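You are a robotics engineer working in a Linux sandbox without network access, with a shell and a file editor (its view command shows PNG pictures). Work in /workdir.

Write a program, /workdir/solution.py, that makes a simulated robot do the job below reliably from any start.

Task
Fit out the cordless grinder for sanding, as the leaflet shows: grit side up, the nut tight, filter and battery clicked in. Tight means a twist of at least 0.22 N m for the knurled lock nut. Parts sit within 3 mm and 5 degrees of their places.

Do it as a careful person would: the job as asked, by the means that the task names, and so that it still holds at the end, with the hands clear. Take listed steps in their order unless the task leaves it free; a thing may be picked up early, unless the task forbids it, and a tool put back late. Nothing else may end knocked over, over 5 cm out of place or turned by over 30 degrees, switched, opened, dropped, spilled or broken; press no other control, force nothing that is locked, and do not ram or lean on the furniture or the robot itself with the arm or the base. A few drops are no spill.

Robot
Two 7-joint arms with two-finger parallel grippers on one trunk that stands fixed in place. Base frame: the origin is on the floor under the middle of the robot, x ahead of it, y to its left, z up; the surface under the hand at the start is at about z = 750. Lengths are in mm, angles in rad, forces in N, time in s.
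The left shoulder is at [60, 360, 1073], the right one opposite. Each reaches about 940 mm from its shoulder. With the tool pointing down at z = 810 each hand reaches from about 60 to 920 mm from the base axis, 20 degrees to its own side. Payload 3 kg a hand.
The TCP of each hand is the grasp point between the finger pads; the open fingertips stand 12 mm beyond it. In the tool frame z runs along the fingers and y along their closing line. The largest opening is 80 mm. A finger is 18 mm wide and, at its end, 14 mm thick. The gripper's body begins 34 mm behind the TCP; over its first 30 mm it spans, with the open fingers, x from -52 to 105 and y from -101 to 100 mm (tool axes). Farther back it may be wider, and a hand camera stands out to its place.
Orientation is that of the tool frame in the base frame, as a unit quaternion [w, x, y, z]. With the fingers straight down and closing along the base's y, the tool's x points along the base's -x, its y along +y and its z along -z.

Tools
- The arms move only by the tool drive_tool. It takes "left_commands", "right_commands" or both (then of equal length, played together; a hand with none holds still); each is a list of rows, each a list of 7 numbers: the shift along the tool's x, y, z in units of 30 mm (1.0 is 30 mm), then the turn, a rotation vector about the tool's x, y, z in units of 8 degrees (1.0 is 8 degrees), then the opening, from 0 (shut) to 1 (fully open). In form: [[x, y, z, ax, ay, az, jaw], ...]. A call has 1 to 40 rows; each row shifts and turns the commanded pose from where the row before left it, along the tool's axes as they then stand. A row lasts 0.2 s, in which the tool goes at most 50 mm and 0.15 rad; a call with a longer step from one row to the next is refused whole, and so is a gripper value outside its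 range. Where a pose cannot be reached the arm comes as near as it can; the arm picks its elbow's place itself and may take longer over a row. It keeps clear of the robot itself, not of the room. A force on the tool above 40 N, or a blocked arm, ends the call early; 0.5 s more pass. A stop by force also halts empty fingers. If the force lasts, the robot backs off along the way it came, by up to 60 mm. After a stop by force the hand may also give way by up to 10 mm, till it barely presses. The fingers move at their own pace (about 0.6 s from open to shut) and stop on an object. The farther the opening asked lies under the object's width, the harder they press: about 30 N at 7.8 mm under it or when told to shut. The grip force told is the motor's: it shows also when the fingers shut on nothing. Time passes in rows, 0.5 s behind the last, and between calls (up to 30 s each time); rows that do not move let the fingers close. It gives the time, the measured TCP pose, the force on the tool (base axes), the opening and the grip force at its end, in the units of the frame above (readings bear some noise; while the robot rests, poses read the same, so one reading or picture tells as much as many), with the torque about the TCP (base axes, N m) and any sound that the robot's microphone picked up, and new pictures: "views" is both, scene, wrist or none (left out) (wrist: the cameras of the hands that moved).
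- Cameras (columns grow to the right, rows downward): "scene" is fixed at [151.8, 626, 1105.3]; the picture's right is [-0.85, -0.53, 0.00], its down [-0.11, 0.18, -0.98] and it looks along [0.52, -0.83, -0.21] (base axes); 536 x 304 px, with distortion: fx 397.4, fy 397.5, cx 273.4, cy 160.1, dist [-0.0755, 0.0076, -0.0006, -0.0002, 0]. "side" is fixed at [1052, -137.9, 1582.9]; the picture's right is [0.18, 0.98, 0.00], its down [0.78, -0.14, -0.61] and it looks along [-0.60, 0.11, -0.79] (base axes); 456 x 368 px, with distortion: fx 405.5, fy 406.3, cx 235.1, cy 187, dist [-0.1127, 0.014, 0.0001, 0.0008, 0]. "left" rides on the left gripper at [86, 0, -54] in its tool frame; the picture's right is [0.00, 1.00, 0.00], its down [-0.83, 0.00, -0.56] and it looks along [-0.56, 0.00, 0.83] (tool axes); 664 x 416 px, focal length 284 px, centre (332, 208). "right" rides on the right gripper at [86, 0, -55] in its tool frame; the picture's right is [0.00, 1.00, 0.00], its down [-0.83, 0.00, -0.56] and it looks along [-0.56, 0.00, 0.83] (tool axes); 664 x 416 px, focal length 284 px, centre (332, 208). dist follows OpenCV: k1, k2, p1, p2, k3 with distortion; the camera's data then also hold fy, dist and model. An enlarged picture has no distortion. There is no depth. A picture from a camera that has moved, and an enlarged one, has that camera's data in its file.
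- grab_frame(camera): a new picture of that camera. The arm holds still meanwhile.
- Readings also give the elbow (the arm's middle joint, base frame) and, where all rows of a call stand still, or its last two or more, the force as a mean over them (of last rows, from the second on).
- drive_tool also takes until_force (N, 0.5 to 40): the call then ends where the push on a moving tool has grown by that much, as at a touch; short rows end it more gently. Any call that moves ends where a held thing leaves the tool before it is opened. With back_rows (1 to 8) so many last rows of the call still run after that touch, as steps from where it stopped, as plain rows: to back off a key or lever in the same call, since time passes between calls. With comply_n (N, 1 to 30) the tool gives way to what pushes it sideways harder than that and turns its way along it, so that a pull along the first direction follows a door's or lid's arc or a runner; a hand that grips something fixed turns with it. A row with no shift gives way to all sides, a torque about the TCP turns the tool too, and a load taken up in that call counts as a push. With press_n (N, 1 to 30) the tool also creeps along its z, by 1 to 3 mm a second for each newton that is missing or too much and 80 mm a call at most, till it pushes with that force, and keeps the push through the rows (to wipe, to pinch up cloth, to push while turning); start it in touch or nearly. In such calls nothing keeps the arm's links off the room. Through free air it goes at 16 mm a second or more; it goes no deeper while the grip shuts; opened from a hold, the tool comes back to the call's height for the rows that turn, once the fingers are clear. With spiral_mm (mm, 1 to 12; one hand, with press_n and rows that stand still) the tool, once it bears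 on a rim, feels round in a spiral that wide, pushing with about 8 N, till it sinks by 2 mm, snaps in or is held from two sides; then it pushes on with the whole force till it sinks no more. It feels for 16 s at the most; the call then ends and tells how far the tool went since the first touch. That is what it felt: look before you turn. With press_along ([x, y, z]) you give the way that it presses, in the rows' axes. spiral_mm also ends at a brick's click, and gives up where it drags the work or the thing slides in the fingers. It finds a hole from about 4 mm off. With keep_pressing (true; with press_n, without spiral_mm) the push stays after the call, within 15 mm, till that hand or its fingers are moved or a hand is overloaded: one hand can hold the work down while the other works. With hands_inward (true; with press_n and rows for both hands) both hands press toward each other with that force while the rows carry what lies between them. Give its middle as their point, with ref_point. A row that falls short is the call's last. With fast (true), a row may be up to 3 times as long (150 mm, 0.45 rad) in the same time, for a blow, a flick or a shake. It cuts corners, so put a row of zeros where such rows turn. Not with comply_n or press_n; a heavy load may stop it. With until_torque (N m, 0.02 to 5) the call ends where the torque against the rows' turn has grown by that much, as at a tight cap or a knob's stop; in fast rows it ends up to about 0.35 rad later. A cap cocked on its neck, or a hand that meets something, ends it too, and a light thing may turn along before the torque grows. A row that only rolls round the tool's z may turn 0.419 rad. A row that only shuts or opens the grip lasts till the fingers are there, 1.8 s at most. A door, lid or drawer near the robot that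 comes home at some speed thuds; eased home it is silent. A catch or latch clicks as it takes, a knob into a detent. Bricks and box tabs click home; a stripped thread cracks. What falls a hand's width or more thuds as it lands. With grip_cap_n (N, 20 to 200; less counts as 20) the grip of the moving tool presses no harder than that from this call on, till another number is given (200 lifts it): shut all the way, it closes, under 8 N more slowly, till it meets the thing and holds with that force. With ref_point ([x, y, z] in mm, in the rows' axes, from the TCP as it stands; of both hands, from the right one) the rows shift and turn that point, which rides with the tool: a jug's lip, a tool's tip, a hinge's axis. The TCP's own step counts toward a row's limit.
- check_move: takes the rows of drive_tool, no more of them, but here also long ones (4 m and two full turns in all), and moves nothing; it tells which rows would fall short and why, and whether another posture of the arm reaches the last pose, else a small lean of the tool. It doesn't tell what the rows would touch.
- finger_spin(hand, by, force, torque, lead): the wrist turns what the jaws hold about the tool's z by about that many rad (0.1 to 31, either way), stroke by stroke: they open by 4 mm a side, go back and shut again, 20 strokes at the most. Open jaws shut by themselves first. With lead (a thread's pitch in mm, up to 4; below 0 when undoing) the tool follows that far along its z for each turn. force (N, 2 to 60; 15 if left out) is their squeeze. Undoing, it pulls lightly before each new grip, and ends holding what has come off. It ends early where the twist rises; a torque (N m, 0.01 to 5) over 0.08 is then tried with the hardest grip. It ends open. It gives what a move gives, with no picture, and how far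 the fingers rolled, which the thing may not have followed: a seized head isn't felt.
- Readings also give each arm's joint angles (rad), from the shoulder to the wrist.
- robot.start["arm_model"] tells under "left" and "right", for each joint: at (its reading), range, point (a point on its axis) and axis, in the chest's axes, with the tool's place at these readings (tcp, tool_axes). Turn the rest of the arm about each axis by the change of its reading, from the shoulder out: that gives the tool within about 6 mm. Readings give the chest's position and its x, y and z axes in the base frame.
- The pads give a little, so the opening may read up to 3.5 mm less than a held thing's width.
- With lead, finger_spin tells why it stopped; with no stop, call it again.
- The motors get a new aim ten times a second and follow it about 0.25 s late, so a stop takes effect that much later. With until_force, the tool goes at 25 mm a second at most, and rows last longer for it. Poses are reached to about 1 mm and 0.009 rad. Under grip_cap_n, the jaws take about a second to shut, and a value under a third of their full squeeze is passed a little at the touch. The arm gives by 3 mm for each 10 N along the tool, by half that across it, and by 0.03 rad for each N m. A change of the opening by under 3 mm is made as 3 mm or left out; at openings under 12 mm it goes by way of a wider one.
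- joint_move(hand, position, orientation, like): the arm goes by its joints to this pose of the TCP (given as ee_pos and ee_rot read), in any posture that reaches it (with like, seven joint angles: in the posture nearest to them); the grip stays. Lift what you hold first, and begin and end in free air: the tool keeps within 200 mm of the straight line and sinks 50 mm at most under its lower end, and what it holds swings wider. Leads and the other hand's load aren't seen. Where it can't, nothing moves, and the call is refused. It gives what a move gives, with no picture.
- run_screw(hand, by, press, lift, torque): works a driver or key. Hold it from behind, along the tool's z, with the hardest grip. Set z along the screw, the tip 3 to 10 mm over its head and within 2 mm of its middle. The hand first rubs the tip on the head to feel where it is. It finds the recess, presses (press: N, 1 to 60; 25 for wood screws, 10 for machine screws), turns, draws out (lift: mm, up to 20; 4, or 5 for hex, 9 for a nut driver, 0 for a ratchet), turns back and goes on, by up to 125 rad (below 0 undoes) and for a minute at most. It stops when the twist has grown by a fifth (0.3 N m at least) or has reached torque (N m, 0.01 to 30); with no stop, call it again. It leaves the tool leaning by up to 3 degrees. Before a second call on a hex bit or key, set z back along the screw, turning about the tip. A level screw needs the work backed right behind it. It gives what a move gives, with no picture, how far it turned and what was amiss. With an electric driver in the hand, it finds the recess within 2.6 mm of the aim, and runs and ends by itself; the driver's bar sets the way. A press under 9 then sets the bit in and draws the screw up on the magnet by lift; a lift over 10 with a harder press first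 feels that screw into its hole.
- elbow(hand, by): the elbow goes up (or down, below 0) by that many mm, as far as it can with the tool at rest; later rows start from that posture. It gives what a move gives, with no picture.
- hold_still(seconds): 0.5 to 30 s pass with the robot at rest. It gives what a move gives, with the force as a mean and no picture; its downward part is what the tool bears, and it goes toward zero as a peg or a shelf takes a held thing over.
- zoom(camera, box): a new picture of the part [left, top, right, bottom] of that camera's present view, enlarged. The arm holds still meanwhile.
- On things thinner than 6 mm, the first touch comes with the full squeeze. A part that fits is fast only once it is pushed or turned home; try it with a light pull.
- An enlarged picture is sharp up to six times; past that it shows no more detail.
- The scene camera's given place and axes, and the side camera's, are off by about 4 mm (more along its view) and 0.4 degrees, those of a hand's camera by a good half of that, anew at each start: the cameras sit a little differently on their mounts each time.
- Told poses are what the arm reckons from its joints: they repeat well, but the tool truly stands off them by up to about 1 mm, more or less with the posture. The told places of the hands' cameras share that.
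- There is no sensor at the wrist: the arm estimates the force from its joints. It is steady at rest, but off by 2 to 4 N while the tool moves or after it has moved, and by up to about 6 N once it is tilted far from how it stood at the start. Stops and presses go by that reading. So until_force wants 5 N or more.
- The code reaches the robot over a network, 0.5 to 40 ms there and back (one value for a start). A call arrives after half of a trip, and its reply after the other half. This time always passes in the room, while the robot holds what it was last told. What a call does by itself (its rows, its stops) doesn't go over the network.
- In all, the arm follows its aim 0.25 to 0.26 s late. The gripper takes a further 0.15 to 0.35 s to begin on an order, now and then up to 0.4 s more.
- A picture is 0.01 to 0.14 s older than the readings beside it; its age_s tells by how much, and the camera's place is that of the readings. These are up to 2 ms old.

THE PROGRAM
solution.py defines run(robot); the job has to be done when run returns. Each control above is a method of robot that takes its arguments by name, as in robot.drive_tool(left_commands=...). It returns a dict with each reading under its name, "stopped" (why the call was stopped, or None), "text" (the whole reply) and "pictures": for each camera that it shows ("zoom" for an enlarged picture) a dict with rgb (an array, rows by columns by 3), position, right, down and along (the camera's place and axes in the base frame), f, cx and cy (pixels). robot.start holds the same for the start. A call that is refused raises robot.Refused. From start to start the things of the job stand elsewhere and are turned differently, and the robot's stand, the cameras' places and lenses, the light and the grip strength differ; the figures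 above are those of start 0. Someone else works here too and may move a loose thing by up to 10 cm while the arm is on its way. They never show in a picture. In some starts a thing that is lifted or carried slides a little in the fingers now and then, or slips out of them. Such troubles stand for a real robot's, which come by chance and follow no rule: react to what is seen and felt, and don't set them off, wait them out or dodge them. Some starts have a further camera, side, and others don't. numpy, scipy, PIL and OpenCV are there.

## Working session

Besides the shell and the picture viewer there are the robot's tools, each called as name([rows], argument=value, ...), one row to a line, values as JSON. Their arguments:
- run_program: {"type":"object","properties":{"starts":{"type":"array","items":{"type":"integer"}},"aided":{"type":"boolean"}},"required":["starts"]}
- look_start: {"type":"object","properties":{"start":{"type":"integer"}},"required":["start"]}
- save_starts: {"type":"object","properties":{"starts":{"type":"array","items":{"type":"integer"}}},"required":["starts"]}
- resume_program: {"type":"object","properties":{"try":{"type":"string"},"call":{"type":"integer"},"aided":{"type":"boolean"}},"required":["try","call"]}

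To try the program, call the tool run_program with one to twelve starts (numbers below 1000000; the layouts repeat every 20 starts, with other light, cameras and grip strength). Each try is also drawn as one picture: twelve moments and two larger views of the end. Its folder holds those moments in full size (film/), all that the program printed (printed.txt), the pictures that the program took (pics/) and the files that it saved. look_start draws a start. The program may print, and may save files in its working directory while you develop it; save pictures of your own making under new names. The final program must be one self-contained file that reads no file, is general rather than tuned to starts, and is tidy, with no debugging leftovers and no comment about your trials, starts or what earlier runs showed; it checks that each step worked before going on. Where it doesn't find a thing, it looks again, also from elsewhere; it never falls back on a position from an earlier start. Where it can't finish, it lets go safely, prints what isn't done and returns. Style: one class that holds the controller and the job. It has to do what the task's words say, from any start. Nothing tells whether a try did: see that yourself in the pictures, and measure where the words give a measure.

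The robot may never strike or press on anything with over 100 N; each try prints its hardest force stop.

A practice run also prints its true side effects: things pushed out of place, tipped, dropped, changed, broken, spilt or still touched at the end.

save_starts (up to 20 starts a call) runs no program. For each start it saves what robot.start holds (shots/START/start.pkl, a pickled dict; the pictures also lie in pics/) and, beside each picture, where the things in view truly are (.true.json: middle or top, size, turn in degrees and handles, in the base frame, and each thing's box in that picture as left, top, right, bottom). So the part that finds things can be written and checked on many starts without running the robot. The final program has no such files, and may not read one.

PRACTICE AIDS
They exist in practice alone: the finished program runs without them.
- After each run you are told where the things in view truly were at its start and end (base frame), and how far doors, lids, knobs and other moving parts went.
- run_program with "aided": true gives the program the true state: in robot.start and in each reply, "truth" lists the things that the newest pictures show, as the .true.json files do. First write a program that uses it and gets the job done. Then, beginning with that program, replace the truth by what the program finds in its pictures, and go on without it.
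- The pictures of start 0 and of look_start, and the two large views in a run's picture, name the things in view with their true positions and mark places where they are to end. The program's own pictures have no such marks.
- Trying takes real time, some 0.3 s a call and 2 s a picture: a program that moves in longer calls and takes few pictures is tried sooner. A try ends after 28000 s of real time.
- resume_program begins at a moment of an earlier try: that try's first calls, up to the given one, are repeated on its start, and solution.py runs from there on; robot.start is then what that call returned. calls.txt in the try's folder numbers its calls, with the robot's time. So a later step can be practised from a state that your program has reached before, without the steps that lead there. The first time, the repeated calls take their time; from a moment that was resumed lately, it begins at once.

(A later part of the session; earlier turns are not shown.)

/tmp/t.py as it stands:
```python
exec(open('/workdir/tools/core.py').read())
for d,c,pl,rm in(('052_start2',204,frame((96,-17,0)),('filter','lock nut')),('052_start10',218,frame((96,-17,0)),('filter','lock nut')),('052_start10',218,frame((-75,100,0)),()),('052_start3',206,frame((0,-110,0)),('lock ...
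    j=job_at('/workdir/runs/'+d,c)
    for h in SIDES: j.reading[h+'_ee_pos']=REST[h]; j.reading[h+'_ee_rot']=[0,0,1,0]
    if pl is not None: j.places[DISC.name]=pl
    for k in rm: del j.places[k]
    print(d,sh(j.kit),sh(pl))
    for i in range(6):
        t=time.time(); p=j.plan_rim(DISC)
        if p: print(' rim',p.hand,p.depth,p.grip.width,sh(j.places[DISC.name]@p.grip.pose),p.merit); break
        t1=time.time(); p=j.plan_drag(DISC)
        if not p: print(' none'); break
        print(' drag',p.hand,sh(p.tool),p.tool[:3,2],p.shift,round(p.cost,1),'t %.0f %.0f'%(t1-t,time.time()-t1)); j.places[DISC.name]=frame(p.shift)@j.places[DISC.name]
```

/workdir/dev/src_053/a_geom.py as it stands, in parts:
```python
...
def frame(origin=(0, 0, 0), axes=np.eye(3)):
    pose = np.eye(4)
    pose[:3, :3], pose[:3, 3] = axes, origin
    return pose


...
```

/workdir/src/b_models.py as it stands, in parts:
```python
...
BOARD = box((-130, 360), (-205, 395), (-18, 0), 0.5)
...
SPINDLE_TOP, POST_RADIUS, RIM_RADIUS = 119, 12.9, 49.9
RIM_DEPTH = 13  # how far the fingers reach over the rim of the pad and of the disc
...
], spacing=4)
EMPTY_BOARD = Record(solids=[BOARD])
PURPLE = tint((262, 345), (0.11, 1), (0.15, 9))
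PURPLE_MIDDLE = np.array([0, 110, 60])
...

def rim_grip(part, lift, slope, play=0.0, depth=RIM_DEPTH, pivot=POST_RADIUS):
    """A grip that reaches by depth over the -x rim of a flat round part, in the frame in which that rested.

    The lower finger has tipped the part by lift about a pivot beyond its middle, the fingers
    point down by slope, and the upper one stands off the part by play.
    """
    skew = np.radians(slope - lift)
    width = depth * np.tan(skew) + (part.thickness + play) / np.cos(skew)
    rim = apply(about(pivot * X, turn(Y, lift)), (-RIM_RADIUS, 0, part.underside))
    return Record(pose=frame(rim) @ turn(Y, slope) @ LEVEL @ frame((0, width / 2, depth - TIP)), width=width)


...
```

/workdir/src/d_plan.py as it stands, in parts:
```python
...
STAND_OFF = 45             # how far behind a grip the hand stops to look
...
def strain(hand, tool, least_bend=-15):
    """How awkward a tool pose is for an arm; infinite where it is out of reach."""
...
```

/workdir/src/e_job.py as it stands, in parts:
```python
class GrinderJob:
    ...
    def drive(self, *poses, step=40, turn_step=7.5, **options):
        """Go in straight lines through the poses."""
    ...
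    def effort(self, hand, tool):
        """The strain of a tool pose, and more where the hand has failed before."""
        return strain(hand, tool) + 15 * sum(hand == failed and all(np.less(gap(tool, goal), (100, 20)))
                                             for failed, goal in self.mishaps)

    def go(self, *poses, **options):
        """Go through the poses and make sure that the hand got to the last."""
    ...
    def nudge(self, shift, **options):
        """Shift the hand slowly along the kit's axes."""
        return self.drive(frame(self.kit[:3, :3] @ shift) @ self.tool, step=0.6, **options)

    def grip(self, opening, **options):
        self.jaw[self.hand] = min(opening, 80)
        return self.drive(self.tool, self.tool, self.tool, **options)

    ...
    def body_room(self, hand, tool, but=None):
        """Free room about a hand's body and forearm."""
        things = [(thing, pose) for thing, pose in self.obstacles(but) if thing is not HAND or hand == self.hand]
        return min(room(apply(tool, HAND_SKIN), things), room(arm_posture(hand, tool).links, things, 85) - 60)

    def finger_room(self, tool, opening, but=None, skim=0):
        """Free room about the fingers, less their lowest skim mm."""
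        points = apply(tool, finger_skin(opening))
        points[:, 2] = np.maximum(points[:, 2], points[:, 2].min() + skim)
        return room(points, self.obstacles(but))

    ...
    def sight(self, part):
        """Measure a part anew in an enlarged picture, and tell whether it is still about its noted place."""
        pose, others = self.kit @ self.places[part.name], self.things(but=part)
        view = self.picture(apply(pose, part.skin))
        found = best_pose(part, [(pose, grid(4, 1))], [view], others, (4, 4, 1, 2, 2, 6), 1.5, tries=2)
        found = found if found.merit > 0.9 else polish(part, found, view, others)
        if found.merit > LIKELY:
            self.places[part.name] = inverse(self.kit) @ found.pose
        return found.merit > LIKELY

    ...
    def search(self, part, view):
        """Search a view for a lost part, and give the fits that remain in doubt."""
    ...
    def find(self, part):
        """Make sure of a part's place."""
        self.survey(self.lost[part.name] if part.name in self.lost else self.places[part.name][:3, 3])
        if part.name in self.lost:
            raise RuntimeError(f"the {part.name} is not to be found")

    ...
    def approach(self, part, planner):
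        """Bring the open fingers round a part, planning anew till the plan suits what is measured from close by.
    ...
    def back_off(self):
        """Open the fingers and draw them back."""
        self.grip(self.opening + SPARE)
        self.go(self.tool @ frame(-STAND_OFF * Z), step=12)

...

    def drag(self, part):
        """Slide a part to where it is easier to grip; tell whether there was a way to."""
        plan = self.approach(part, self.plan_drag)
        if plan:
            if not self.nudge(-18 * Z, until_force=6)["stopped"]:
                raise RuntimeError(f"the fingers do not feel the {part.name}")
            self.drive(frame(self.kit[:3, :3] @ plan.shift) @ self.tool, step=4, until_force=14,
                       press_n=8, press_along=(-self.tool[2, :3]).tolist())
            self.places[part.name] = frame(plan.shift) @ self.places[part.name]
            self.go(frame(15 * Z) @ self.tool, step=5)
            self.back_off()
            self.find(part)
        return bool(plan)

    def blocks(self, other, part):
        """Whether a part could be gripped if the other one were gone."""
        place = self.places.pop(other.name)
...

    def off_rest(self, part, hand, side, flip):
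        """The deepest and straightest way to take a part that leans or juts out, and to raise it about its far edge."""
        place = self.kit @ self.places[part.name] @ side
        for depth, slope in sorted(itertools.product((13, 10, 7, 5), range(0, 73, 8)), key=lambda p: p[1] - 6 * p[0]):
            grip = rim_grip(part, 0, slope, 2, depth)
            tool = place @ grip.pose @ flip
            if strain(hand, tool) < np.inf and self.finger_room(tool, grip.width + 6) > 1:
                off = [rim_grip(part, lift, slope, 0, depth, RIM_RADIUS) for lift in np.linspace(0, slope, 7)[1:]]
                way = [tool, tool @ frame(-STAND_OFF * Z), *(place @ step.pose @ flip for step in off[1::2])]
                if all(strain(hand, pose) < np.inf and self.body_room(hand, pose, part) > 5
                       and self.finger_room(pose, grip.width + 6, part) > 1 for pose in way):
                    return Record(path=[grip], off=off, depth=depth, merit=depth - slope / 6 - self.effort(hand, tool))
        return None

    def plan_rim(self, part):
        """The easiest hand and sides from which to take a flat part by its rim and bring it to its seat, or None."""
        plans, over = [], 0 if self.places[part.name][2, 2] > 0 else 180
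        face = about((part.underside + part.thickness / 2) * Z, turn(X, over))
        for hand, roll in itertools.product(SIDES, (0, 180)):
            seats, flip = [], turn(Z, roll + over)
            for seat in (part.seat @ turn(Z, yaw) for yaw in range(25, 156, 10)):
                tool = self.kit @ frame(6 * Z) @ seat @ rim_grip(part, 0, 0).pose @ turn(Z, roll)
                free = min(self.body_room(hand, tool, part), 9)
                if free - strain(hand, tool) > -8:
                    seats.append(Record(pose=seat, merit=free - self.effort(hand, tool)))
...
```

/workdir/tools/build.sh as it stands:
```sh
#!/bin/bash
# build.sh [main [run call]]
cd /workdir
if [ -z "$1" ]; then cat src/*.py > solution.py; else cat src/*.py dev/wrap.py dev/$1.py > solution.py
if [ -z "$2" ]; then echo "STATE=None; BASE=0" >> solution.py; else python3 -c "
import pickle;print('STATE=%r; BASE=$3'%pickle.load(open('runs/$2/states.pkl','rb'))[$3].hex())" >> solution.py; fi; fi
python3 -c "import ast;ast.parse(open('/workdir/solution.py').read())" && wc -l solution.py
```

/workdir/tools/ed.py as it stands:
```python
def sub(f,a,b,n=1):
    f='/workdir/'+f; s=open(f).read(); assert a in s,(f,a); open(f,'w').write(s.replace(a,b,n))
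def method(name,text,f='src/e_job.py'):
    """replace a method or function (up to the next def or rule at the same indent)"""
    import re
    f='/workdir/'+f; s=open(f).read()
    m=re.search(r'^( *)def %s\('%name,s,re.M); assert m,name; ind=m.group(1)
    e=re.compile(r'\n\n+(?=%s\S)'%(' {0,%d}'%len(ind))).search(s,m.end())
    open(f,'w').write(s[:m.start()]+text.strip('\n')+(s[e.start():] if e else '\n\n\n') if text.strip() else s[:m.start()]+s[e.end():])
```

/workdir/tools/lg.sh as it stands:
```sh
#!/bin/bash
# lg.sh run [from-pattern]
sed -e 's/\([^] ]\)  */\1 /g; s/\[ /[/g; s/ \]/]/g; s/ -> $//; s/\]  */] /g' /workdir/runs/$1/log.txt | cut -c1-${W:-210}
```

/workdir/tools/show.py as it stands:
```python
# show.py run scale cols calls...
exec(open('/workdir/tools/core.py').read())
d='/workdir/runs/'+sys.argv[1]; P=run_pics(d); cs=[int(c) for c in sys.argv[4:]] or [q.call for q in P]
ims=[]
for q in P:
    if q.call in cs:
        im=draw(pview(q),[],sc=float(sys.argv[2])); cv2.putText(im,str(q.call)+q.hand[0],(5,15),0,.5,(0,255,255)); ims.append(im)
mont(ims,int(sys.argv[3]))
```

resume_program(try="052_start2", call=205)

```text
start 2: the program ran to its end; ended at 742 s after 197 calls; force stops 0; side effects: none; picture: runs/054_start2/film.png
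truly, at the start (base frame, mm): disc guard middle [710.0, 297.0, 785.0], turned -90.0 degrees; brass inner flange middle [521.0, -192.0, 772.0], turned 108.0 degrees; rubber backing pad middle [715.0, 150.0, 803.0], turned -90.0 degrees; red fibre disc middle [715.0, 15.0, 805.0], turned -90.0 degrees; knurled lock nut middle [630.0, -136.0, 774.0], turned 57.0 degrees; orange dust filter middle [710.0, -135.0, 793.0], turned -90.0 degrees; battery pack middle [647.0, 402.0, 784.0], turned 90.0 degrees; used sanding disc middle [535.0, 555.0, 851.0], turned -90.0 degrees; grinder pad middle [535.0, 555.0, 844.0], turned to 0.0 degrees (shut 0.0, open 360.0); flat file middle [605.0, 475.0, 752.0], turned 3.0 degrees; glue spreader middle [575.0, 705.0, 1021.0], turned -65.0 degrees; cordless grinder middle [604.0, 79.0, 833.0], turned -90.0 degrees; angle grinder middle [656.0, 555.0, 786.0], turned -180.0 degrees
truly, at the end (base frame, mm): disc guard middle [607.0, 2.0, 858.0], turned -89.0 degrees; brass inner flange middle [607.0, -19.0, 856.0], turned 112.0 degrees; rubber backing pad middle [607.0, -18.0, 868.0], turned 3.0 degrees; red fibre disc middle [717.0, -187.0, 769.0], turned -79.0 degrees; knurled lock nut middle [632.0, -125.0, 774.0], turned 57.0 degrees; orange dust filter middle [514.0, 140.0, 793.0], turned -89.0 degrees; battery pack middle [645.0, 413.0, 784.0], turned 90.0 degrees; laminate chip middle [720.0, -250.0, 751.0], turned 50.0 degrees; cordless grinder middle [604.0, 90.0, 832.0], turned -90.0 degrees; grinder kit board middle [721.0, 76.0, 785.0], turned -90.0 degrees; laminate chip middle [390.0, -215.0, 751.0], turned -30.0 degrees; grinder leaflet middle [866.0, 77.0, 901.0], turned -90.0 degrees
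truly, parts that move: grinder pad turns from 0 (shut) to 360 (open) degrees: 0 at the start, 0 to 0 on the way, 0 at the end
Fitting the fibre disc: the fibre disc is no longer where it was.
Fitting the fibre disc: the fibre disc is no longer where it was.
Fitting the fibre disc: the fingers did not get hold of the fibre disc.
Fitting the fibre disc: the fibre disc is no longer where it was.
Fitting the fibre disc: the fibre disc is no longer where it was.
Trouble: the fibre disc could not be fitted.
```

```bash
cd /workdir && W=200 tools/lg.sh 054_start2 | awk '/ drag fibre/{n++} n>=1' | grep -v "^\[[0-9]*\] *sight \(lock\|filter\|batt\)\| travel \|touches" | awk '/release/{f=1} f' | head -75
```

```text
[248] release -> (4s)
[248] back_off -> (4s)
[249] * right [-91.5 160.7 49.1] F [3.6 -0.6 1.] o 21.1 
[250] approach fibre disc
[250] plan_rim fibre disc
[250] make_room fibre disc -> (42s)
[250] move_aside fibre disc -> False
[250] approach fibre disc
[250] plan_move fibre disc None
[250] blocks lock nut fibre disc -> False
[250] plan_rim fibre disc
[250] drag fibre disc -> True (39s)
[250] approach fibre disc -> {hand=right grip={pose=<[-0.2 -40.1 17.7] [-173.5 46.5 -0.7]> width=-14} opening=0 tool=<[96.8 -56.2 13.7] [-173.9 46.6 0.]> cost=4.61 shift=[13.18 -166.77 0.] merit=162.6
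[250] plan_drag fibre disc -> {hand=right grip={pose=<[-0.2 -40.1 17.7] [-173.5 46.5 -0.7]> width=-14} opening=0 tool=<[96.8 -56.2 13.7] [-173.9 46.6 0.]> cost=4.61 shift=[13.18 -166.77 0.] merit=162.
[252] * right [-91.7 161.1 173.3] F [2.9 -1.2 0.1] o 80.0 
[254] sight_kit -> moved [-0.95 -0.06 -0.09] kit <[603.8 -30.7 768.6] [-0. -0.1 0.]> s0.96 n244
[255] sight fibre disc -> True <[97.7 -16.4 -0.6] [0.2 0.3 -0.]> m0.99 n138
[257] * right [97.3 -56. 63.] F [2.1 0. 0.9] o 0.0 
[258] * right {'until_force': 9} [98.8 -57.3 16.5] F [1.9 -2.6 -0.4] o 0.0 
[259] * right {'until_force': 6} [98.5 -56.2 13.8] F [2.9 -2.3 0.3] o 0.0 stopped in row 12 (right hand): TOUCH
[260] * right {'until_force': 14, 'press_n': 8, 'press_along': [0.005065125182237441, 0.011064826998257924, 0.9999259543138116]} [109.2 -165.1 13.6] F [0.7 0. 2.] o 0.0 stopped in row 30 (right hand):
[261] back_off
[262] * right [109.1 -166. 28.3] F [2.2 -0.1 -0.9] o 14.1 
[263] find fibre disc -> (4s)
[263] survey [110.89 -183.19 -0.61] -> (4s)
[263] look_at [60. -183.19 0.] -> view
[266] * right [38. -182.9 239.3] F [0. -0.9 0.2] o 79.7 
[266] sight_kit -> moved [0.68 0.35 -0.48] kit <[604.1 -30.4 768.1] [-0. 0.1 -0.]> s0.96 n385
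[268] approach fibre disc !! the fibre disc is no longer where it was
[268] plan_rim fibre disc -> {right <[-7.9 -29.5 8.7] [22.9 174. 27.6]> d10 w42 r0 <[0. 0. 107.] [0. 0. 75.]>}
[270] sight_kit -> moved [0.74 0.59 -0.18] kit <[604.3 -30. 768.] [0. -0. 0.1]> s0.81 n64
[271] sight fibre disc -> False <[110.9 -183.2 -0.6] [0.2 0.3 -0.]> m0.46 n176
[272] lose fibre disc
[272] search fibre disc view -> <[107.8 -127.1 0.] [-0.1 0.1 -0.]> (9s)
[272] examine fibre disc <[107.5 -127. 0.2] [-0.2 0.1 0.]> -> {part=fibre disc place=<[107.8 -127.1 0.] [-0.1 0.1 -0.]> merit=0.98} (4s)
[273] recover
[273] find fibre disc
[273] survey [107.75 -127.09 0.04]
[273] look_at [60. -127.09 0.] -> view
[275] sight_kit -> moved [-0.08 -0.38 -0.45] kit <[603.8 -30.4 767.6] [0. 0.2 -0.1]> s0.93 n467
[276] sight fibre disc -> True <[108.1 -126.1 0.4] [-0.3 -0.6 0.]> m0.96 n196
[278] is_fitted fibre disc -> False
[278] lay_on fibre disc !! the fingers did not get hold of the fibre disc
[278] fetch fibre disc !! the fingers did not get hold of the fibre disc
[278] approach fibre disc
[278] plan_rim fibre disc
[278] make_room fibre disc -> (50s)
[278] move_aside fibre disc -> False
[278] approach fibre disc
[278] plan_move fibre disc None
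[278] blocks lock nut fibre disc -> False
[278] plan_rim fibre disc
[278] drag fibre disc -> True (48s)
[278] approach fibre disc -> {hand=right grip={pose=<[0.5 0. 19.5] [42.8 -159.3 5.]> width=-14} opening=0 tool=<[108.4 -126. 16.] [42.8 -159.8 5.6]> cost=-0.70 shift=[1.89 -56.85 0.] merit=57.58} (19s
[278] plan_drag fibre disc -> {hand=right grip={pose=<[0.5 0. 19.5] [42.8 -159.3 5.]> width=-14} opening=0 tool=<[108.4 -126. 16.] [42.8 -159.8 5.6]> cost=-0.70 shift=[1.89 -56.85 0.] merit=57.58} (9s
[280] sight_kit -> moved [0.35 0.13 1.77] kit <[604.2 -30.4 768.9] [-0.1 0. -0.]> s0.97 n118
[281] sight fibre disc -> True <[107.3 -126.7 0.1] [0.1 0.1 0.]> m0.98 n169
[284] * right [117.4 -119.9 61.5] F [2. -1.2 -0.3] o 0.0 
[285] * right {'until_force': 9} [107.7 -126.3 20.4] F [3.3 0.8 0.] o 0.0 
[286] * right {'until_force': 6} [108.6 -126.8 15.4] F [3.6 1. 0.6] o 0.0 stopped in row 13 (right hand): TOUCH
[287] * right {'until_force': 14, 'press_n': 8, 'press_along': [-0.26382123946744773, -0.011318085828984255, 0.9645051863722804]} [110.6 -146.1 15.5] F [-0.2 -1.4 0.4] o 0.0 stopped in row 8 (right ha
[288] back_off
[289] * right [110.7 -146.1 29.7] F [0.9 -0.4 -1.6] o 14.1 
[290] find fibre disc -> (16s)
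[290] survey [109.16 -183.55 0.12] -> (16s)
[290] look_at [60. -183.55 0.] -> view
[293] * right [37.5 -184. 239.2] F [2.8 0.9 -1.7] o 80.0 
[293] sight_kit -> moved [0.12 -0.11 -1.22] kit <[604.1 -30.3 767.8] [-0. 0.1 -0.]> s0.93 n392
[294] sight fibre disc -> False <[109.2 -183.5 0.1] [0.1 0.1 0.]> m0.42 n168
[295] lose fibre disc
[296] search fibre disc view -> <[110.1 -149.3 0.2] [-0. 0. -0.]> (12s)
[296] examine fibre disc <[110. -149.3 0.1] [0.2 -0.1 -0.]> -> {part=fibre disc place=<[110.1 -149.3 0.2] [-0. 0. -0.]> merit=0.96} (4s)
[297] approach fibre disc
[297] plan_rim fibre disc
[297] make_room fibre disc -> (46s)
```

```bash
cd /workdir && W=400 tools/lg.sh 054_start2 | grep "press_n" | sed "s/'press_along.*\]} //" ; W=170 tools/lg.sh 054_start2 | awk '/^\[297\] approach/{f=1} f' | grep " \* \|sight fibre\|sight_kit\|take_by\|examine" | grep -v press_n| head -70
```

```text
[260] * right {'until_force': 14, 'press_n': 8, [109.2 -165.1 13.6] F [0.7 0. 2.] o 0.0 stopped in row 30 (right hand): TOUCH
[287] * right {'until_force': 14, 'press_n': 8, [110.6 -146.1 15.5] F [-0.2 -1.4 0.4] o 0.0 stopped in row 8 (right hand): TOUCH
[306] * right {'until_force': 14, 'press_n': 8, [111. -151.5 15.9] F [2.5 -0.8 1.8] o 0.0 stopped in row 3 (right hand): TOUCH
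[325] * right {'until_force': 14, 'press_n': 8, [112. -154.9 15.5] F [0.5 0.5 -0.8] o 0.0 stopped in row 4 (right hand): TOUCH
[384] * right {'until_force': 14, 'press_n': 8, [108.3 -167.6 15.4] F [2. 0. 1.2] o 0.0 stopped in row 8 (right hand): TOUCH
[299] sight_kit -> moved [0.04 -0.13 0.68] kit <[604.2 -30.5 768.3] [-0. 0. -0.]> s0.94 n80
[300] sight fibre disc -> True <[110.4 -148.8 0.] [-0.2 0.1 0.]> m0.98 n172
[303] * right [120.5 -143.5 62.5] F [1.8 -0.6 0.1] o 0.0 
[304] * right {'until_force': 9} [110.3 -148.9 20.2] F [2.2 -1.2 0.] o 0.0 
[305] * right {'until_force': 6} [110.2 -148.9 16.1] F [3.7 -1.4 0.] o 0.0 stopped in row 14 (right hand): TOUCH
[308] * right [110.8 -151.7 29.7] F [1.2 -1.4 -1.] o 14.1 
[312] * right [36.8 -182.3 238.] F [1.3 -1.4 -2.9] o 80.0 
[312] sight_kit -> moved [0.29 0.18 -0.02] kit <[604.3 -30.4 768.3] [-0.1 0.1 -0.]> s0.95 n382
[313] sight fibre disc -> False <[110.3 -182.4 0.] [-0.2 0.1 0.]> m0.58 n166
[315] examine fibre disc <[110.8 -154.2 -0.1] [0.2 -0.2 0.]> -> {part=fibre disc place=<[110.8 -154.2 0.3] [0. 0. -0.]> merit=0.97}
[318] sight_kit -> moved [0.05 -0.19 0.6] kit <[603.9 -30.9 768.8] [0. -0. 0.2]> s0.93 n73
[319] sight fibre disc -> True <[110.7 -153.9 -0.] [0. 0.1 0.]> m0.98 n170
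[322] * right [121.6 -147.5 63.3] F [1.4 -1.1 -1.] o 0.0 
[323] * right {'until_force': 9} [111. -153.7 19.1] F [1.3 0.7 -1.1] o 0.0 
[324] * right {'until_force': 6} [111.7 -153.9 15.4] F [1.2 -0.1 -1.3] o 0.0 stopped in row 12 (right hand): TOUCH
[327] * right [112.6 -155.6 29.6] F [1.3 0.6 -0.8] o 14.1 
[331] * right [36.6 -182. 238.8] F [2.7 0.1 -0.5] o 80.0 
[331] sight_kit -> moved [-0.08 0.25 -0.58] kit <[604. -30.7 768.2] [-0. 0.1 -0.]> s0.95 n381
[332] sight fibre disc -> False <[109.9 -182.7 -0.] [0. 0.1 0.]> m0.42 n197
[334] examine fibre disc <[112.2 -158.9 -0.2] [0.1 -0.2 0.]> -> {part=fibre disc place=<[112.1 -158.8 -0.1] [-0.2 -0.6 0.]> merit=0.96}
[337] sight_kit -> moved [0.72 -0.21 -0.11] kit <[604.5 -31. 768.] [-0. -0. 0.1]> s0.77 n118
[338] sight fibre disc -> True <[112.1 -157.8 0.3] [-0.1 -0.1 -0.]> m0.98 n197
[341] sight_kit -> moved [-0.54 1.34 0.38] kit <[603.9 -29.7 768.4] [-0. -0. 0.]> s0.81 n76
[342] sight fibre disc -> True <[112.7 -159.5 -0.1] [-0.1 -0. -0.]> m0.98 n194
[344] * right [108.2 -203. 52.] F [1.8 -2.3 0.4] o 48.0 
[345] * right {'until_force': 9} [109.5 -189.6 8.1] F [1.3 -2.3 0.] o 48.0 
[345] take_by_rim fibre disc {right <[-2.7 -30.5 8.7] [7.7 176.8 28.]> d10 w42 r0 <[0. 0. 107.] [0. 0. 75.]>} !! the fingers did not get hold of the fibre disc
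[346] * right [110.5 -190.2 8.2] F [1.3 -1.8 -0.1] o 41.9 
[347] * right [112.4 -193.8 13.5] F [3.7 -7.5 7.2] o 0.0 
[353] * right [37.4 -159.9 238.5] F [3.2 1.3 -2.] o 79.4 
[353] sight_kit -> moved [3.25 10.9 -0.16] kit <[605.8 -19. 768.2] [-0. 0.1 0.5]> s0.94 n395
[354] sight fibre disc -> True <[106.8 -157.5 1.3] [15.1 11.5 0.8]> m0.66 n148
[361] sight_kit -> moved [-0.25 -0.77 0.03] kit <[605.8 -19.7 768.2] [-0. -0. 0.4]> s0.94 n63
[362] sight fibre disc -> False <[106.8 -157.5 1.3] [15.1 11.5 0.8]> m0.56 n139
[363] examine fibre disc <[103.7 -150.7 -0.2] [-0.2 -0.4 -0.]> -> {part=fibre disc place=<[103.5 -150.5 0.1] [-0.6 -0.4 -0.]> merit=0.95} (5s)
[372] sight_kit -> moved [0.67 1.16 0.23] kit <[606.2 -18.4 768.6] [0.1 -0. 0.5]> s0.94 n457
[373] sight fibre disc -> True <[102.5 -151.3 0.] [0.1 0.2 -0.]> m0.98 n196
[377] sight_kit -> moved [0.02 -1.05 0.38] kit <[606.1 -19.5 768.8] [-0. 0. 0.5]> s0.94 n90
[378] sight fibre disc -> True <[102.4 -150.7 -0.3] [0.2 0.1 -0.]> m0.99 n145
[381] * right [112.8 -144. 62.8] F [1.8 -0.8 -1.2] o 0.0 
[382] * right {'until_force': 9} [102.4 -150.5 19.9] F [1.6 -0.7 -0.4] o 0.0 
[383] * right {'until_force': 6} [102.8 -150.4 15.6] F [0.6 -1.3 0.2] o 0.0 stopped in row 11 (right hand): TOUCH
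[386] * right [108.1 -167.5 30.] F [2. -0.2 -1.9] o 14.1 
[390] * right [37.6 -181.9 238.8] F [2.4 0. 0.8] o 80.0 
[390] sight_kit -> moved [-0.38 0.43 -0.63] kit <[605.7 -19. 768.2] [-0. 0.1 0.5]> s0.95 n381
[391] sight fibre disc -> True <[112.8 -179.6 0.9] [14.7 21.4 3.3]> m0.61 n171
[398] sight_kit -> moved [0. 0. 0.] kit <[605.7 -19. 768.2] [-0. 0.1 0.5]> s0.89 n35
[399] sight fibre disc -> False <[112.8 -179.6 0.9] [14.7 21.4 3.3]> m0.59 n116
[400] examine fibre disc <[110. -169.6 -0.2] [0. -0.3 -0.]> -> {part=fibre disc place=<[110. -169.6 0.1] [-0.2 -0.2 -0.]> merit=0.98}
```

```bash
cd /workdir && cat > /tmp/e4.py <<'EOF'
exec(open('/workdir/tools/ed.py').read())
J='src/e_job.py'
method('drag','''
    def drag(self, part):
        """Slide a part to where it is easier to grip; tell whether there was a way to."""
        plan = self.approach(part, self.plan_drag)
        if plan:
            if not self.nudge(-12 * Z, until_force=6)["stopped"]:
                raise RuntimeError(f"the fingers do not feel the {part.name}")
            start, axes = self.tool, self.kit[:3, :3]
            self.drive(frame(axes @ plan.shift) @ start, step=4, until_force=22,
                       press_n=7, press_along=(-start[2, :3]).tolist())
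            self.places[part.name] = frame((self.tool - start)[:3, 3] @ axes * (1, 1, 0)) @ self.places[part.name]
            self.go(frame(15 * Z) @ self.tool, step=5)
            self.back_off()
            self.find(part)
        return bool(plan)
''')
method('off_rest','''
    def off_rest(self, part, hand, side, flip):
        """The deepest and straightest way to take a part that leans or juts out.

        The lower finger raises the part about its far edge till it lies nearly along the fingers.
        """
        def is_free(grip):
            tool = place @ grip.pose @ flip
            return (strain(hand, tool) < np.inf and self.body_room(hand, tool, part) > 5
                    and self.finger_room(tool, grip.width, part) > 1)

        place = self.kit @ self.places[part.name] @ side
        for depth, slope in sorted(itertools.product((13, 10, 7, 5), range(0, 73, 8)), key=lambda p: p[1] - 6 * p[0]):
            first = rim_grip(part, 0, slope, 2, depth)
            tool = place @ first.pose @ flip
            if strain(hand, tool) < np.inf and self.finger_room(tool, first.width + 6) > 1:
                lifts = range(8, slope + 1, 8)
                path = [first] + [rim_grip(part, lift, slope, 0, depth, RIM_RADIUS, first.width) for lift in lifts[:-2]]
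                off = [rim_grip(part, lift, slope, 0, depth, RIM_RADIUS) for lift in lifts[-2:] or [0]]
                coming = [Record(pose=first.pose @ frame(-back * Z), width=first.width + 6) for back in (0, STAND_OFF)]
                if all(map(is_free, coming + path[::2] + off)):
                    return Record(path=path, off=off, depth=depth, merit=depth - slope / 6 - self.effort(hand, tool))
        return None
''')
sub('src/b_models.py','''depth=RIM_DEPTH, pivot=POST_RADIUS):''','''depth=RIM_DEPTH, pivot=POST_RADIUS, width=None):''')
sub('src/b_models.py','''    point down by slope, and the upper one stands off the part by play.''','''    point down by slope, and, unless their width is given, the upper one stands off the part by play.''')
sub('src/b_models.py','''    width = depth * np.tan''','''    width = width or depth * np.tan''')
sub(J,'found = found if found.merit > 0.9 else polish','found = found if found.merit > 0.9 or part.by_rim else polish')
EOF
python3 /tmp/e4.py; python3 /tmp/t.py | grep -v drag;  tools/build.sh m_one 054_start2 250
```

```text
052_start2 <[604.16 -30.1  768.21] [0.2 0.1 0.1]> <[ 96. -17.   0.] [0. 0. 0.]>
 rim right 10 28.487140530259968 <[  93.9  -217.49    8.31] [ 36.8 166.1  38.4]> 4.0507943335998196
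052_start10 <[ 655.42 -130.17  767.54] [ 0.  -0.  -0.1]> <[ 96. -17.   0.] [0. 0. 0.]>
 rim right 10 28.487140530259968 <[  88.14 -214.17    8.31] [ 50.6 160.4  37. ]> -11.873164629132862
052_start10 <[ 655.42 -130.17  767.54] [ 0.  -0.  -0.1]> <[-75. 100.   0.] [0. 0. 0.]>
 rim left 10 28.487140530259968 <[-145.96   96.72    8.31] [108.2 118.1  27.3]> 5.872434591276707
052_start3 <[655.3   17.74 768.25] [ 0.   0.  -0.1]> <[   0. -110.    0.] [0. 0. 0.]>
 rim right 10 28.487140530259968 <[ -26.1  -217.49    8.31] [ 36.8 166.1  38.4]> 3.0495015729417148
052_start2 <[604.16 -30.1  768.21] [0.2 0.1 0.1]> <[100. 110.   0.] [0. 0. 0.]>
 none
2014 solution.py
```

```bash
cd /workdir && head -3 runs/054_start2/calls.txt; sed -n '/^24[89] /,/^25[3] /p' runs/054_start2/calls.txt; tail -1 runs/054_start2/calls.txt
```

```text
1 2.1 s drive_tool
2 2.1 s grab_frame
3 2.3 s grab_frame
248 443.7 s grab_frame
249 445.3 s drive_tool
250 446.7 s drive_tool
251 448.0 s drive_tool
252 456.8 s check_move
253 458.2 s drive_tool
402 742.1 s zoom
```

```bash
cd /workdir && sed -i 's/BASE=250$/BASE=251/' solution.py && tail -c 30 solution.py
```

```text
9396d07f03b9c18054'; BASE=251
```

resume_program(try="054_start2", call=251)

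```text
start 2: the program ran to its end; ended at 670 s after 134 calls; force stops 0; side effects: none; picture: runs/055_start2/film.png
truly, at the start (base frame, mm): disc guard middle [710.0, 297.0, 785.0], turned -90.0 degrees; brass inner flange middle [521.0, -192.0, 772.0], turned 108.0 degrees; rubber backing pad middle [715.0, 150.0, 803.0], turned -90.0 degrees; red fibre disc middle [715.0, 15.0, 805.0], turned -90.0 degrees; knurled lock nut middle [630.0, -136.0, 774.0], turned 57.0 degrees; orange dust filter middle [710.0, -135.0, 793.0], turned -90.0 degrees; battery pack middle [647.0, 402.0, 784.0], turned 90.0 degrees; used sanding disc middle [535.0, 555.0, 851.0], turned -90.0 degrees; grinder pad middle [535.0, 555.0, 844.0], turned to 0.0 degrees (shut 0.0, open 360.0); flat file middle [605.0, 475.0, 752.0], turned 3.0 degrees; glue spreader middle [575.0, 705.0, 1021.0], turned -65.0 degrees; cordless grinder middle [604.0, 79.0, 833.0], turned -90.0 degrees; angle grinder middle [656.0, 555.0, 786.0], turned -180.0 degrees
truly, at the end (base frame, mm): disc guard middle [605.0, -12.0, 857.0], turned -90.0 degrees; brass inner flange middle [605.0, -30.0, 856.0], turned 111.0 degrees; rubber backing pad middle [605.0, -29.0, 868.0], turned 3.0 degrees; red fibre disc middle [716.0, -192.0, 769.0], turned -94.0 degrees; knurled lock nut middle [629.0, -137.0, 774.0], turned 57.0 degrees; orange dust filter middle [513.0, 129.0, 793.0], turned -91.0 degrees; battery pack middle [647.0, 403.0, 784.0], turned 90.0 degrees; laminate chip middle [720.0, -246.0, 751.0], turned 50.0 degrees; grinder kit board middle [720.0, 64.0, 785.0], turned -90.0 degrees; cordless grinder middle [604.0, 79.0, 832.0], turned -90.0 degrees; grinder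 leaflet middle [865.0, 64.0, 901.0], turned -90.0 degrees; laminate chip middle [390.0, -215.0, 751.0], turned -30.0 degrees; used sanding disc middle [535.0, 555.0, 851.0], turned -90.0 degrees; grinder pad middle [535.0, 555.0, 844.0], turned to 0.0 degrees (shut 0.0, open 360.0); glue spreader middle [575.0, 705.0, 1021.0], turned -65.0 degrees
truly, parts that move: grinder pad turns from 0 (shut) to 360 (open) degrees: 0 at the start, 0 to 0 on the way, 0 at the end
Fitting the fibre disc: the fingers did not get hold of the fibre disc.
Fitting the fibre disc: the fingers did not get hold of the fibre disc.
Fitting the fibre disc: the fingers did not get hold of the fibre disc.
Fitting the fibre disc: the fingers did not get hold of the fibre disc.
Fitting the fibre disc: the fingers did not get hold of the fibre disc.
Trouble: the fibre disc could not be fitted.
```

```bash
cd /workdir && W=400 tools/lg.sh 055_start2 | sed "s/'press_along.*\]} //" | cut -c1-170 | grep " \* \|sight fibre\|take_by\|examine\|sight_held" | head -52
```

```text
[253] * right [36.2 -15.6 240.2] F [0.5 -0.5 -1.9] o 80.0 
[260] sight fibre disc -> True <[97.8 -16.5 -0.6] [0.3 0.3 -0.]> m0.98 n138
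[262] * right [97.3 -55.5 63.3] F [2.5 -1.4 0.8] o 0.0 
[263] * right {'until_force': 9} [97.7 -56.7 17.3] F [3.8 -1.2 -0.5] o 0.0 
[264] * right {'until_force': 6} [97.5 -56.7 13.6] F [3.5 -1. 0.] o 0.0 stopped in row 12 (right hand): TOUCH
[265] * right {'until_force': 22, 'press_n': 7, [111.7 -216.7 13.2] F [0.3 1.4 4.5] o 0.0 
[266] * right {'until_force': 22, 'press_n': 7, [111.6 -225.6 10.5] F [2.4 0. 1.6] o 0.0 
[268] * right [112.5 -225.1 25.3] F [1.4 0.3 -1.1] o 14.1 
[272] * right [38. -184.2 238.9] F [3.9 0. -0.7] o 79.7 
[277] sight fibre disc -> True <[110.3 -186.5 -0.7] [-0.1 0.1 -0.]> m0.99 n164
[279] * right [98.9 -229.5 49.9] F [0.4 -0.4 0.6] o 48.6 
[280] * right {'until_force': 9} [101.8 -215.8 8.3] F [1.4 -2.9 -0.7] o 48.6 
[280] take_by_rim fibre disc {right <[-7.9 -29.5 8.7] [22.9 174. 27.6]> d10 w42 r0 <[0. 0. 107.] [0. 0. 75.]>} !! the fingers did not get hold of the fibre disc
[281] * right [103.4 -215.6 8.2] F [2.5 -4. -1.9] o 42.6 
[289] * right [113.5 -173.8 90.8] F [3.2 -1.9 -0.3] o 0.0 
[294] * right [37.1 -186.2 239.2] F [1.1 -1.5 -1.2] o 79.7 
[299] sight fibre disc -> True <[112.2 -182.1 0.2] [-0.2 -0.3 -0.]> m0.94 n195
[303] sight fibre disc -> True <[112.1 -183.2 -0.1] [-0.1 -0. -0.]> m0.97 n194
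[305] * right [129.8 -218.6 49.4] F [-0.4 -1.6 -0.5] o 57.6 
[306] * right {'until_force': 9} [122.6 -206.3 7.4] F [2.5 -0.5 -0.3] o 57.6 
[306] take_by_rim fibre disc {right <[10.7 -22.9 7.3] [37.7 -169.9 -26.9]> d13 w51 r0 <[0. 0. 107.] [0. 0. 75.]>} !! the fingers did not get hold of the fibre disc
[307] * right [122.6 -206.4 7.5] F [1.5 0.3 -0.7] o 51.5 
[315] * right [103.5 -165.9 90.3] F [1.3 -2.6 -2.] o 0.0 
[320] * right [37.2 -182.9 238.9] F [1.6 -3.7 -3.5] o 80.0 
[321] sight fibre disc -> True <[109.7 -178.4 -0.2] [-0.6 -0.1 -0.]> m0.97 n185
[326] sight fibre disc -> True <[110.4 -178.4 0.2] [-0.1 -0. -0.]> m0.98 n196
[328] * right [76.4 -225.4 49.3] F [1.6 0.6 -1.8] o 34.6 
[329] * right {'until_force': 9} [88.8 -209.6 8.6] F [1.5 -4.1 1.8] o 34.6 
[329] take_by_rim fibre disc {right <[-21.9 -31.2 8.3] [50.6 160.4 37.]> d10 w28 r0 <[0. 0. 107.] [0. 0. 75.]>} !! the fingers did not get hold of the fibre disc
[330] * right [88.5 -209.8 8.2] F [1.8 -4.6 2.] o 28.8 
[337] * right [108.1 -182.8 82.6] F [1.2 -3.1 -0.4] o 0.0 
[342] * right [37. -178.6 239.4] F [2.7 -0.4 0.5] o 80.0 
[343] sight fibre disc -> True <[112.5 -174.2 0.1] [-0.5 -0.6 -0.]> m0.97 n169
[348] sight fibre disc -> True <[112.4 -174.8 1.] [-0.2 -0.6 0.]> m0.82 n194
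[350] * right [114.7 -214.1 53.5] F [-0.5 -1.2 -1.5] o 57.0 
[351] * right {'until_force': 9} [114.6 -200.7 9.5] F [0.5 -1.6 3.9] o 57.0 
[351] take_by_rim fibre disc {right <[2.2 -25.2 7.3] [7.7 -176.8 -28.]> d13 w51 r0 <[0. 0. 107.] [0. 0. 75.]>} !! the fingers did not get hold of the fibre disc
[352] * right [115.1 -200.3 8.8] F [0.4 -3.3 5.4] o 50.9 
[360] * right [109.9 -155.5 91.3] F [3.3 -2.4 -0.4] o 0.0 
[365] * right [36.4 -174.3 238.3] F [0.8 -2. 0.6] o 80.0 
[366] sight fibre disc -> False <[112.4 -174.8 1.] [-0.2 -0.6 0.]> m0.49 n198
[368] examine fibre disc <[111.6 -166.7 -0.] [-0.1 -0.2 -0.]> -> {part=fibre disc place=<[111.6 -166.7 0.1] [-0.3 -0.5 -0.]> merit=0.96}
[372] sight fibre disc -> True <[111.8 -165.3 0.9] [-0.1 -0.1 -0.]> m0.98 n196
[374] * right [115.7 -222.8 49.7] F [-0.2 -1.6 -1.4] o 34.2 
[375] * right {'until_force': 9} [115.7 -203. 9.1] F [1.6 -2.7 -2.3] o 34.2 
[375] take_by_rim fibre disc {right <[3.3 -38. 8.3] [7.6 -174.1 -40.2]> d10 w28 r0 <[0. 0. 107.] [0. 0. 75.]>} !! the fingers did not get hold of the fibre disc
[376] * right [115. -203.6 9.1] F [3. -1.4 -2.6] o 28.2 
[383] * right [112.3 -169.9 84.1] F [1.8 -1.6 -2.8] o 0.0 
```

```bash
cd /workdir && cat > /tmp/t4.py <<'EOF'
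import re,glob,numpy as np
from scipy.spatial.transform import Rotation as R
for f in sorted(glob.glob('/workdir/runs/*/log.txt')):
    last=None
    for l in open(f):
        m=re.search(r' sight (backing pad|fibre disc) -> True <\[([^\]]*)\] \[([^\]]*)\]',l)
        if m: last=(np.array(m.group(2).split(),float),R.from_rotvec(np.array(m.group(3).split(),float),degrees=True))
        m=re.search(r'take_by_rim (\w+) \w+ \{(\w+) <\[([^\]]*)\] \[([^\]]*)\]> d(\d+) w(\d+)',l)
        if m and last is not None:
            p,r=last; n=r.as_matrix()[:,2]
            if n[2]>.99 and min(np.linalg.norm(p-q) for q in((110,45,36),(110,180,28)))<7: continue
            g=R.from_rotvec(np.array(m.group(4).split(),float),degrees=True)
            print(f.split('/')[-2],l[:6],m.group(1),p,'lean %.0f'%np.degrees(np.arccos(n[2])),'skew %.0f'%np.degrees(np.arcsin(abs(g.as_matrix()[2,2]))),'abs %.0f'%np.degrees(np.arcsin(-(r*g).as_matrix()[2,2])),'d',m.group(5),'FAIL' if '!!' in l else 'ok')
EOF
python3 /tmp/t4.py
```

```text
047_start56 [150]  backing [-84.2  61.9  -1.1] lean 0 skew 64 abs 64 d 10 ok
050_start118 [174]  fibre [107.7  17.1  27.3] lean 34 skew 16 abs 50 d 13 ok
052_start14 [180]  fibre [-69.6 -31.4  23.8] lean 29 skew 48 abs 44 d 13 ok
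052_start2 [193]  fibre [92.1  8.5 23.6] lean 28 skew 48 abs 76 d 5 FAIL
052_start9 [189]  fibre [-74.9 -30.9  22.8] lean 28 skew 48 abs 43 d 13 ok
054_start2 [345]  fibre [ 1.127e+02 -1.595e+02 -1.000e-01] lean 0 skew 72 abs 72 d 10 FAIL
055_start2 [280]  fibre [ 110.3 -186.5   -0.7] lean 0 skew 72 abs 72 d 10 FAIL
055_start2 [306]  fibre [ 1.121e+02 -1.832e+02 -1.000e-01] lean 0 skew 72 abs 72 d 13 FAIL
055_start2 [329]  fibre [ 110.4 -178.4    0.2] lean 0 skew 64 abs 64 d 10 FAIL
055_start2 [351]  fibre [ 112.4 -174.8    1. ] lean 1 skew 72 abs 72 d 13 FAIL
055_start2 [375]  fibre [ 111.8 -165.3    0.9] lean 0 skew 64 abs 64 d 10 FAIL
```

```bash
cd /workdir && cp dev/src_053/b_models.py src/b_models.py && cat > /tmp/e5.py <<'EOF'
exec(open('/workdir/tools/ed.py').read())
sub('src/b_models.py','''PURPLE = ''','''EMPTY_BOARD = Record(solids=[BOARD])
PURPLE = ''')
method('off_rest','''
    def off_rest(self, part, hand, side, flip):
        """The deepest and straightest way to take a part that leans or juts out, and to raise it about its far edge."""
        place = self.kit @ self.places[part.name] @ side
        for depth, slope in sorted(itertools.product((13, 10, 7, 5), range(0, 65, 8)), key=lambda p: p[1] - 6 * p[0]):
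            grip = rim_grip(part, 0, slope, 2, depth)
            tool = place @ grip.pose @ flip
            if strain(hand, tool) < np.inf and self.finger_room(tool, grip.width + 6) > 1:
                off = [rim_grip(part, lift, slope, 0, depth, RIM_RADIUS) for lift in np.linspace(0, slope, 7)[1:]]
                way = [tool, tool @ frame(-STAND_OFF * Z), *(place @ step.pose @ flip for step in off[1::2])]
                if self.finger_room(tool, grip.width / 2, part) > 0 and all(
                        strain(hand, pose) < np.inf and self.body_room(hand, pose, part) > 5
                        and self.finger_room(pose, grip.width + 6, part) > 1 for pose in way):
                    return Record(path=[grip], off=off, depth=depth, merit=depth - slope / 6 - self.effort(hand, tool))
        return None
''')
EOF
python3 /tmp/e5.py; python3 /tmp/t.py | grep -v drag; sed -n '/^26[89] /,/^27[3] /p' runs/055_start2/calls.txt; tools/build.sh m_one 055_start2 269
```

```text
052_start2 <[604.16 -30.1  768.21] [0.2 0.1 0.1]> <[ 96. -17.   0.] [0. 0. 0.]>
 rim right 10 28.487140530259968 <[  93.9  -217.49    8.31] [ 36.8 166.1  38.4]> 4.0507943335998196
052_start10 <[ 655.42 -130.17  767.54] [ 0.  -0.  -0.1]> <[ 96. -17.   0.] [0. 0. 0.]>
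 rim right 10 28.487140530259968 <[  88.14 -214.17    8.31] [ 50.6 160.4  37. ]> -11.873164629132862
052_start10 <[ 655.42 -130.17  767.54] [ 0.  -0.  -0.1]> <[-75. 100.   0.] [0. 0. 0.]>
 rim left 10 28.487140530259968 <[-145.96   96.72    8.31] [108.2 118.1  27.3]> 5.872434591276707
052_start3 <[655.3   17.74 768.25] [ 0.   0.  -0.1]> <[   0. -110.    0.] [0. 0. 0.]>
 rim right 10 28.487140530259968 <[ -26.1  -217.49    8.31] [ 36.8 166.1  38.4]> 3.0495015729417148
052_start2 <[604.16 -30.1  768.21] [0.2 0.1 0.1]> <[100. 110.   0.] [0. 0. 0.]>
 none
268 488.8 s drive_tool
269 490.1 s drive_tool
270 490.3 s check_move
271 495.0 s drive_tool
272 497.1 s drive_tool
273 497.2 s grab_frame
2006 solution.py
```

resume_program(try="055_start2", call=269)

```text
start 2: the program ran to its end; ended at 658 s after 97 calls; force stops 1, the hardest at 54 N; side effects: none; picture: runs/056_start2/film.png
truly, at the start (base frame, mm): disc guard middle [710.0, 297.0, 785.0], turned -90.0 degrees; brass inner flange middle [521.0, -192.0, 772.0], turned 108.0 degrees; rubber backing pad middle [715.0, 150.0, 803.0], turned -90.0 degrees; red fibre disc middle [715.0, 15.0, 805.0], turned -90.0 degrees; knurled lock nut middle [630.0, -136.0, 774.0], turned 57.0 degrees; orange dust filter middle [710.0, -135.0, 793.0], turned -90.0 degrees; battery pack middle [647.0, 402.0, 784.0], turned 90.0 degrees; used sanding disc middle [535.0, 555.0, 851.0], turned -90.0 degrees; grinder pad middle [535.0, 555.0, 844.0], turned to 0.0 degrees (shut 0.0, open 360.0); flat file middle [605.0, 475.0, 752.0], turned 3.0 degrees; glue spreader middle [575.0, 705.0, 1021.0], turned -65.0 degrees; cordless grinder middle [604.0, 79.0, 833.0], turned -90.0 degrees; angle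 grinder middle [656.0, 555.0, 786.0], turned -180.0 degrees
truly, at the end (base frame, mm): disc guard middle [606.0, -6.0, 858.0], turned -89.0 degrees; rubber backing pad middle [606.0, -26.0, 868.0], turned 3.0 degrees; red fibre disc middle [718.0, -184.0, 769.0], turned -89.0 degrees; knurled lock nut middle [630.0, -133.0, 774.0], turned 57.0 degrees; orange dust filter middle [513.0, 132.0, 793.0], turned -90.0 degrees; battery pack middle [647.0, 405.0, 784.0], turned 90.0 degrees; laminate chip middle [720.0, -250.0, 751.0], turned 50.0 degrees; grinder kit board middle [720.0, 68.0, 785.0], turned -90.0 degrees; grinder leaflet middle [866.0, 68.0, 901.0], turned -90.0 degrees; cordless grinder middle [604.0, 83.0, 832.0], turned -90.0 degrees; laminate chip middle [390.0, -215.0, 751.0], turned -30.0 degrees; used sanding disc middle [535.0, 555.0, 851.0], turned -90.0 degrees; grinder pad middle [535.0, 555.0, 844.0], turned to 0.0 degrees (shut 0.0, open 360.0); glue spreader middle [575.0, 705.0, 1021.0], turned -65.0 degrees
truly, parts that move: grinder pad turns from 0 (shut) to 360 (open) degrees: 0 at the start, 0 to 0 on the way, 0 at the end
Fitting the fibre disc: the fingers did not get hold of the fibre disc.
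Fitting the fibre disc: the fibre disc is no longer where it was.
Fitting the fibre disc: the fingers did not get hold of the fibre disc.
Fitting the fibre disc: the fingers did not get hold of the fibre disc.
Fitting the fibre disc: the fibre disc is no longer where it was.
Trouble: the fibre disc could not be fitted.
```

```bash
cd /workdir && W=200 tools/lg.sh 056_start2 | grep " \* \|sight fibre\|take_by\|examine\|sight_held" | head -42; python3 tools/show.py 056_start2 0.6 3 277 278
```

```text
[271] * right [37.1 -184.5 238.9] F [4. -0.1 -0.9] o 14.1 
[272] * right [37.5 -184.5 238.8] F [2.9 0.4 -0.2] o 79.7 
[277] sight fibre disc -> True <[111.8 -185.7 -0.5] [-0.1 0. -0.]> m0.98 n167
[279] * right [82.8 -249.4 45.2] F [-0.1 -0.4 1.1] o 22.1 
[280] * right {'until_force': 9} [92.3 -227.1 8.7] F [-0.6 -2.9 -1.7] o 22.1 
[280] take_by_rim fibre disc {right <[-19.4 -41.7 9.] [35.8 161.6 49.4]> d7 w17 r0 <[0. 0. 107.] [0. 0. 75.]>} !! the fingers did not get hold of the fibre disc
[281] * right [92.3 -227.1 8.6] F [-0.8 -2.9 -2.] o 16.3 
[282] * right [92.7 -227.3 8.5] F [-0.2 -1.8 -1.4] o 0.0 
[288] * right [37.2 -184.9 239.3] F [1.4 1.3 -1.6] o 80.0 
[293] sight fibre disc -> False <[111.8 -185.7 -0.5] [-0.1 0. -0.]> m0.53 n171
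[294] examine fibre disc <[122.2 -167.4 -0.1] [-0.2 -0.1 -0.]> -> {part=fibre disc place=<[122.1 -167.6 0.1] [-0.1 0. -0.]> merit=0.98}
[298] sight fibre disc -> True <[122.6 -167.3 0.4] [-0.4 -0.3 0.]> m0.97 n198
[303] sight fibre disc -> True <[121.8 -166.6 0.7] [-0.1 -0.1 0.]> m0.97 n197
[305] * right [116.3 -222.6 49.2] F [0.7 -1.3 -0.4] o 34.2 
[306] * right {'until_force': 9} [119.1 -205.7 9.5] F [-0.7 -2. -2.7] o 34.2 
[306] take_by_rim fibre disc {right <[-3.3 -38. 8.3] [7.6 174.1 40.2]> d10 w28 r0 <[0. 0. 107.] [0. 0. 75.]>} !! the fingers did not get hold of the fibre disc
[307] * right [118.7 -204.4 8.4] F [-0.1 -3.2 -2.9] o 28.2 
[308] * right [118.4 -202.9 10.3] F [-0.9 -2.5 2.7] o 15.4 stopped in row 1 (right hand): the force on the tool passed its limit at 54 N (the readings are from after the stop)
[309] * right [120.3 -181.2 77.8] F [-0.4 -2.4 -1.7] o 0.0 
[314] * right [37.2 -165.6 239.3] F [2.7 -1.5 -2.] o 79.7 
[315] sight fibre disc -> False <[121.8 -166.6 0.7] [-0.1 -0.1 0.]> m0.48 n198
[317] examine fibre disc <[110.2 -153.5 0.1] [0.1 -0.1 -0.]> -> {part=fibre disc place=<[110.3 -153.5 0.2] [-0. -0.2 0.]> merit=0.97}
[321] sight fibre disc -> True <[110.3 -153.6 -0.1] [0.1 0.1 0.]> m0.98 n170
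[324] * right [120.9 -148.3 61.6] F [1.2 -0.6 -0.4] o 0.0 
[325] * right {'until_force': 9} [109.7 -153.5 19.3] F [3.2 -0.6 0.] o 0.0 
[326] * right {'until_force': 6} [110.2 -153.3 15.6] F [3.2 -1.1 0.] o 0.0 stopped in row 11 (right hand): TOUCH
[327] * right {'until_force': 22, 'press_n': 7, 'press_along': [-0.25447525587886566, -0.0005078588152493679, 0.967079151995745]} [110.6 -181.4 15.5] F [2.5 1. 7.2] o 0.0 
[330] * right [110.7 -181.6 30.5] F [5. -1.6 0.2] o 14.1 
[334] * right [37.3 -182.4 238.8] F [3.6 -0.9 -2.2] o 80.0 
[335] sight fibre disc -> True <[110.7 -179.5 -0.2] [-0.7 -0.3 0.]> m0.96 n168
[340] sight fibre disc -> True <[110.1 -180.2 -0.5] [-0.1 0.1 -0.]> m0.98 n175
[342] * right [124.5 -234.1 48.3] F [1.2 -2.4 -1.7] o 34.6 
[343] * right {'until_force': 9} [120.1 -216.9 8.6] F [1.5 -1.7 -0.7] o 34.6 
[343] take_by_rim fibre disc {right <[9.9 -36.8 8.3] [22.5 -170.7 -39.4]> d10 w28 r0 <[0. 0. 107.] [0. 0. 75.]>} !! the fingers did not get hold of the fibre disc
[344] * right [120.2 -217. 7.7] F [1.1 -1. -0.4] o 28.5 
[345] * right [120.3 -217.4 8.9] F [1.5 -2.6 2.6] o 0.0 
[351] * right [36.2 -180. 238.9] F [2.5 2.4 -1.9] o 80.0 
[356] sight fibre disc -> False <[110.1 -180.2 -0.5] [-0.1 0.1 -0.]> m0.54 n184
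[357] examine fibre disc <[112.6 -157.7 0.2] [-0. -0. 0.]> -> {part=fibre disc place=<[112.1 -158.5 -0.6] [-0. -0. -0.]> merit=0.49}
[358] examine fibre disc <[112.6 -157.7 0.2] [-0. -0. -0.]> -> {part=fibre disc place=<[112.1 -158.4 -0.6] [-0. -0. -0.]> merit=0.49}
[359] examine fibre disc <[112.6 -157.7 0.2] [-0. -0. -0.]> -> {part=fibre disc place=<[112.1 -158.5 -0.6] [0. -0. 0.]> merit=0.49}
[360] examine fibre disc <[112.6 -157.7 0.2] [-0. -0. 0.]> -> {part=fibre disc place=<[112.1 -158.4 -0.6] [-0. -0. -0.]> merit=0.49}
```

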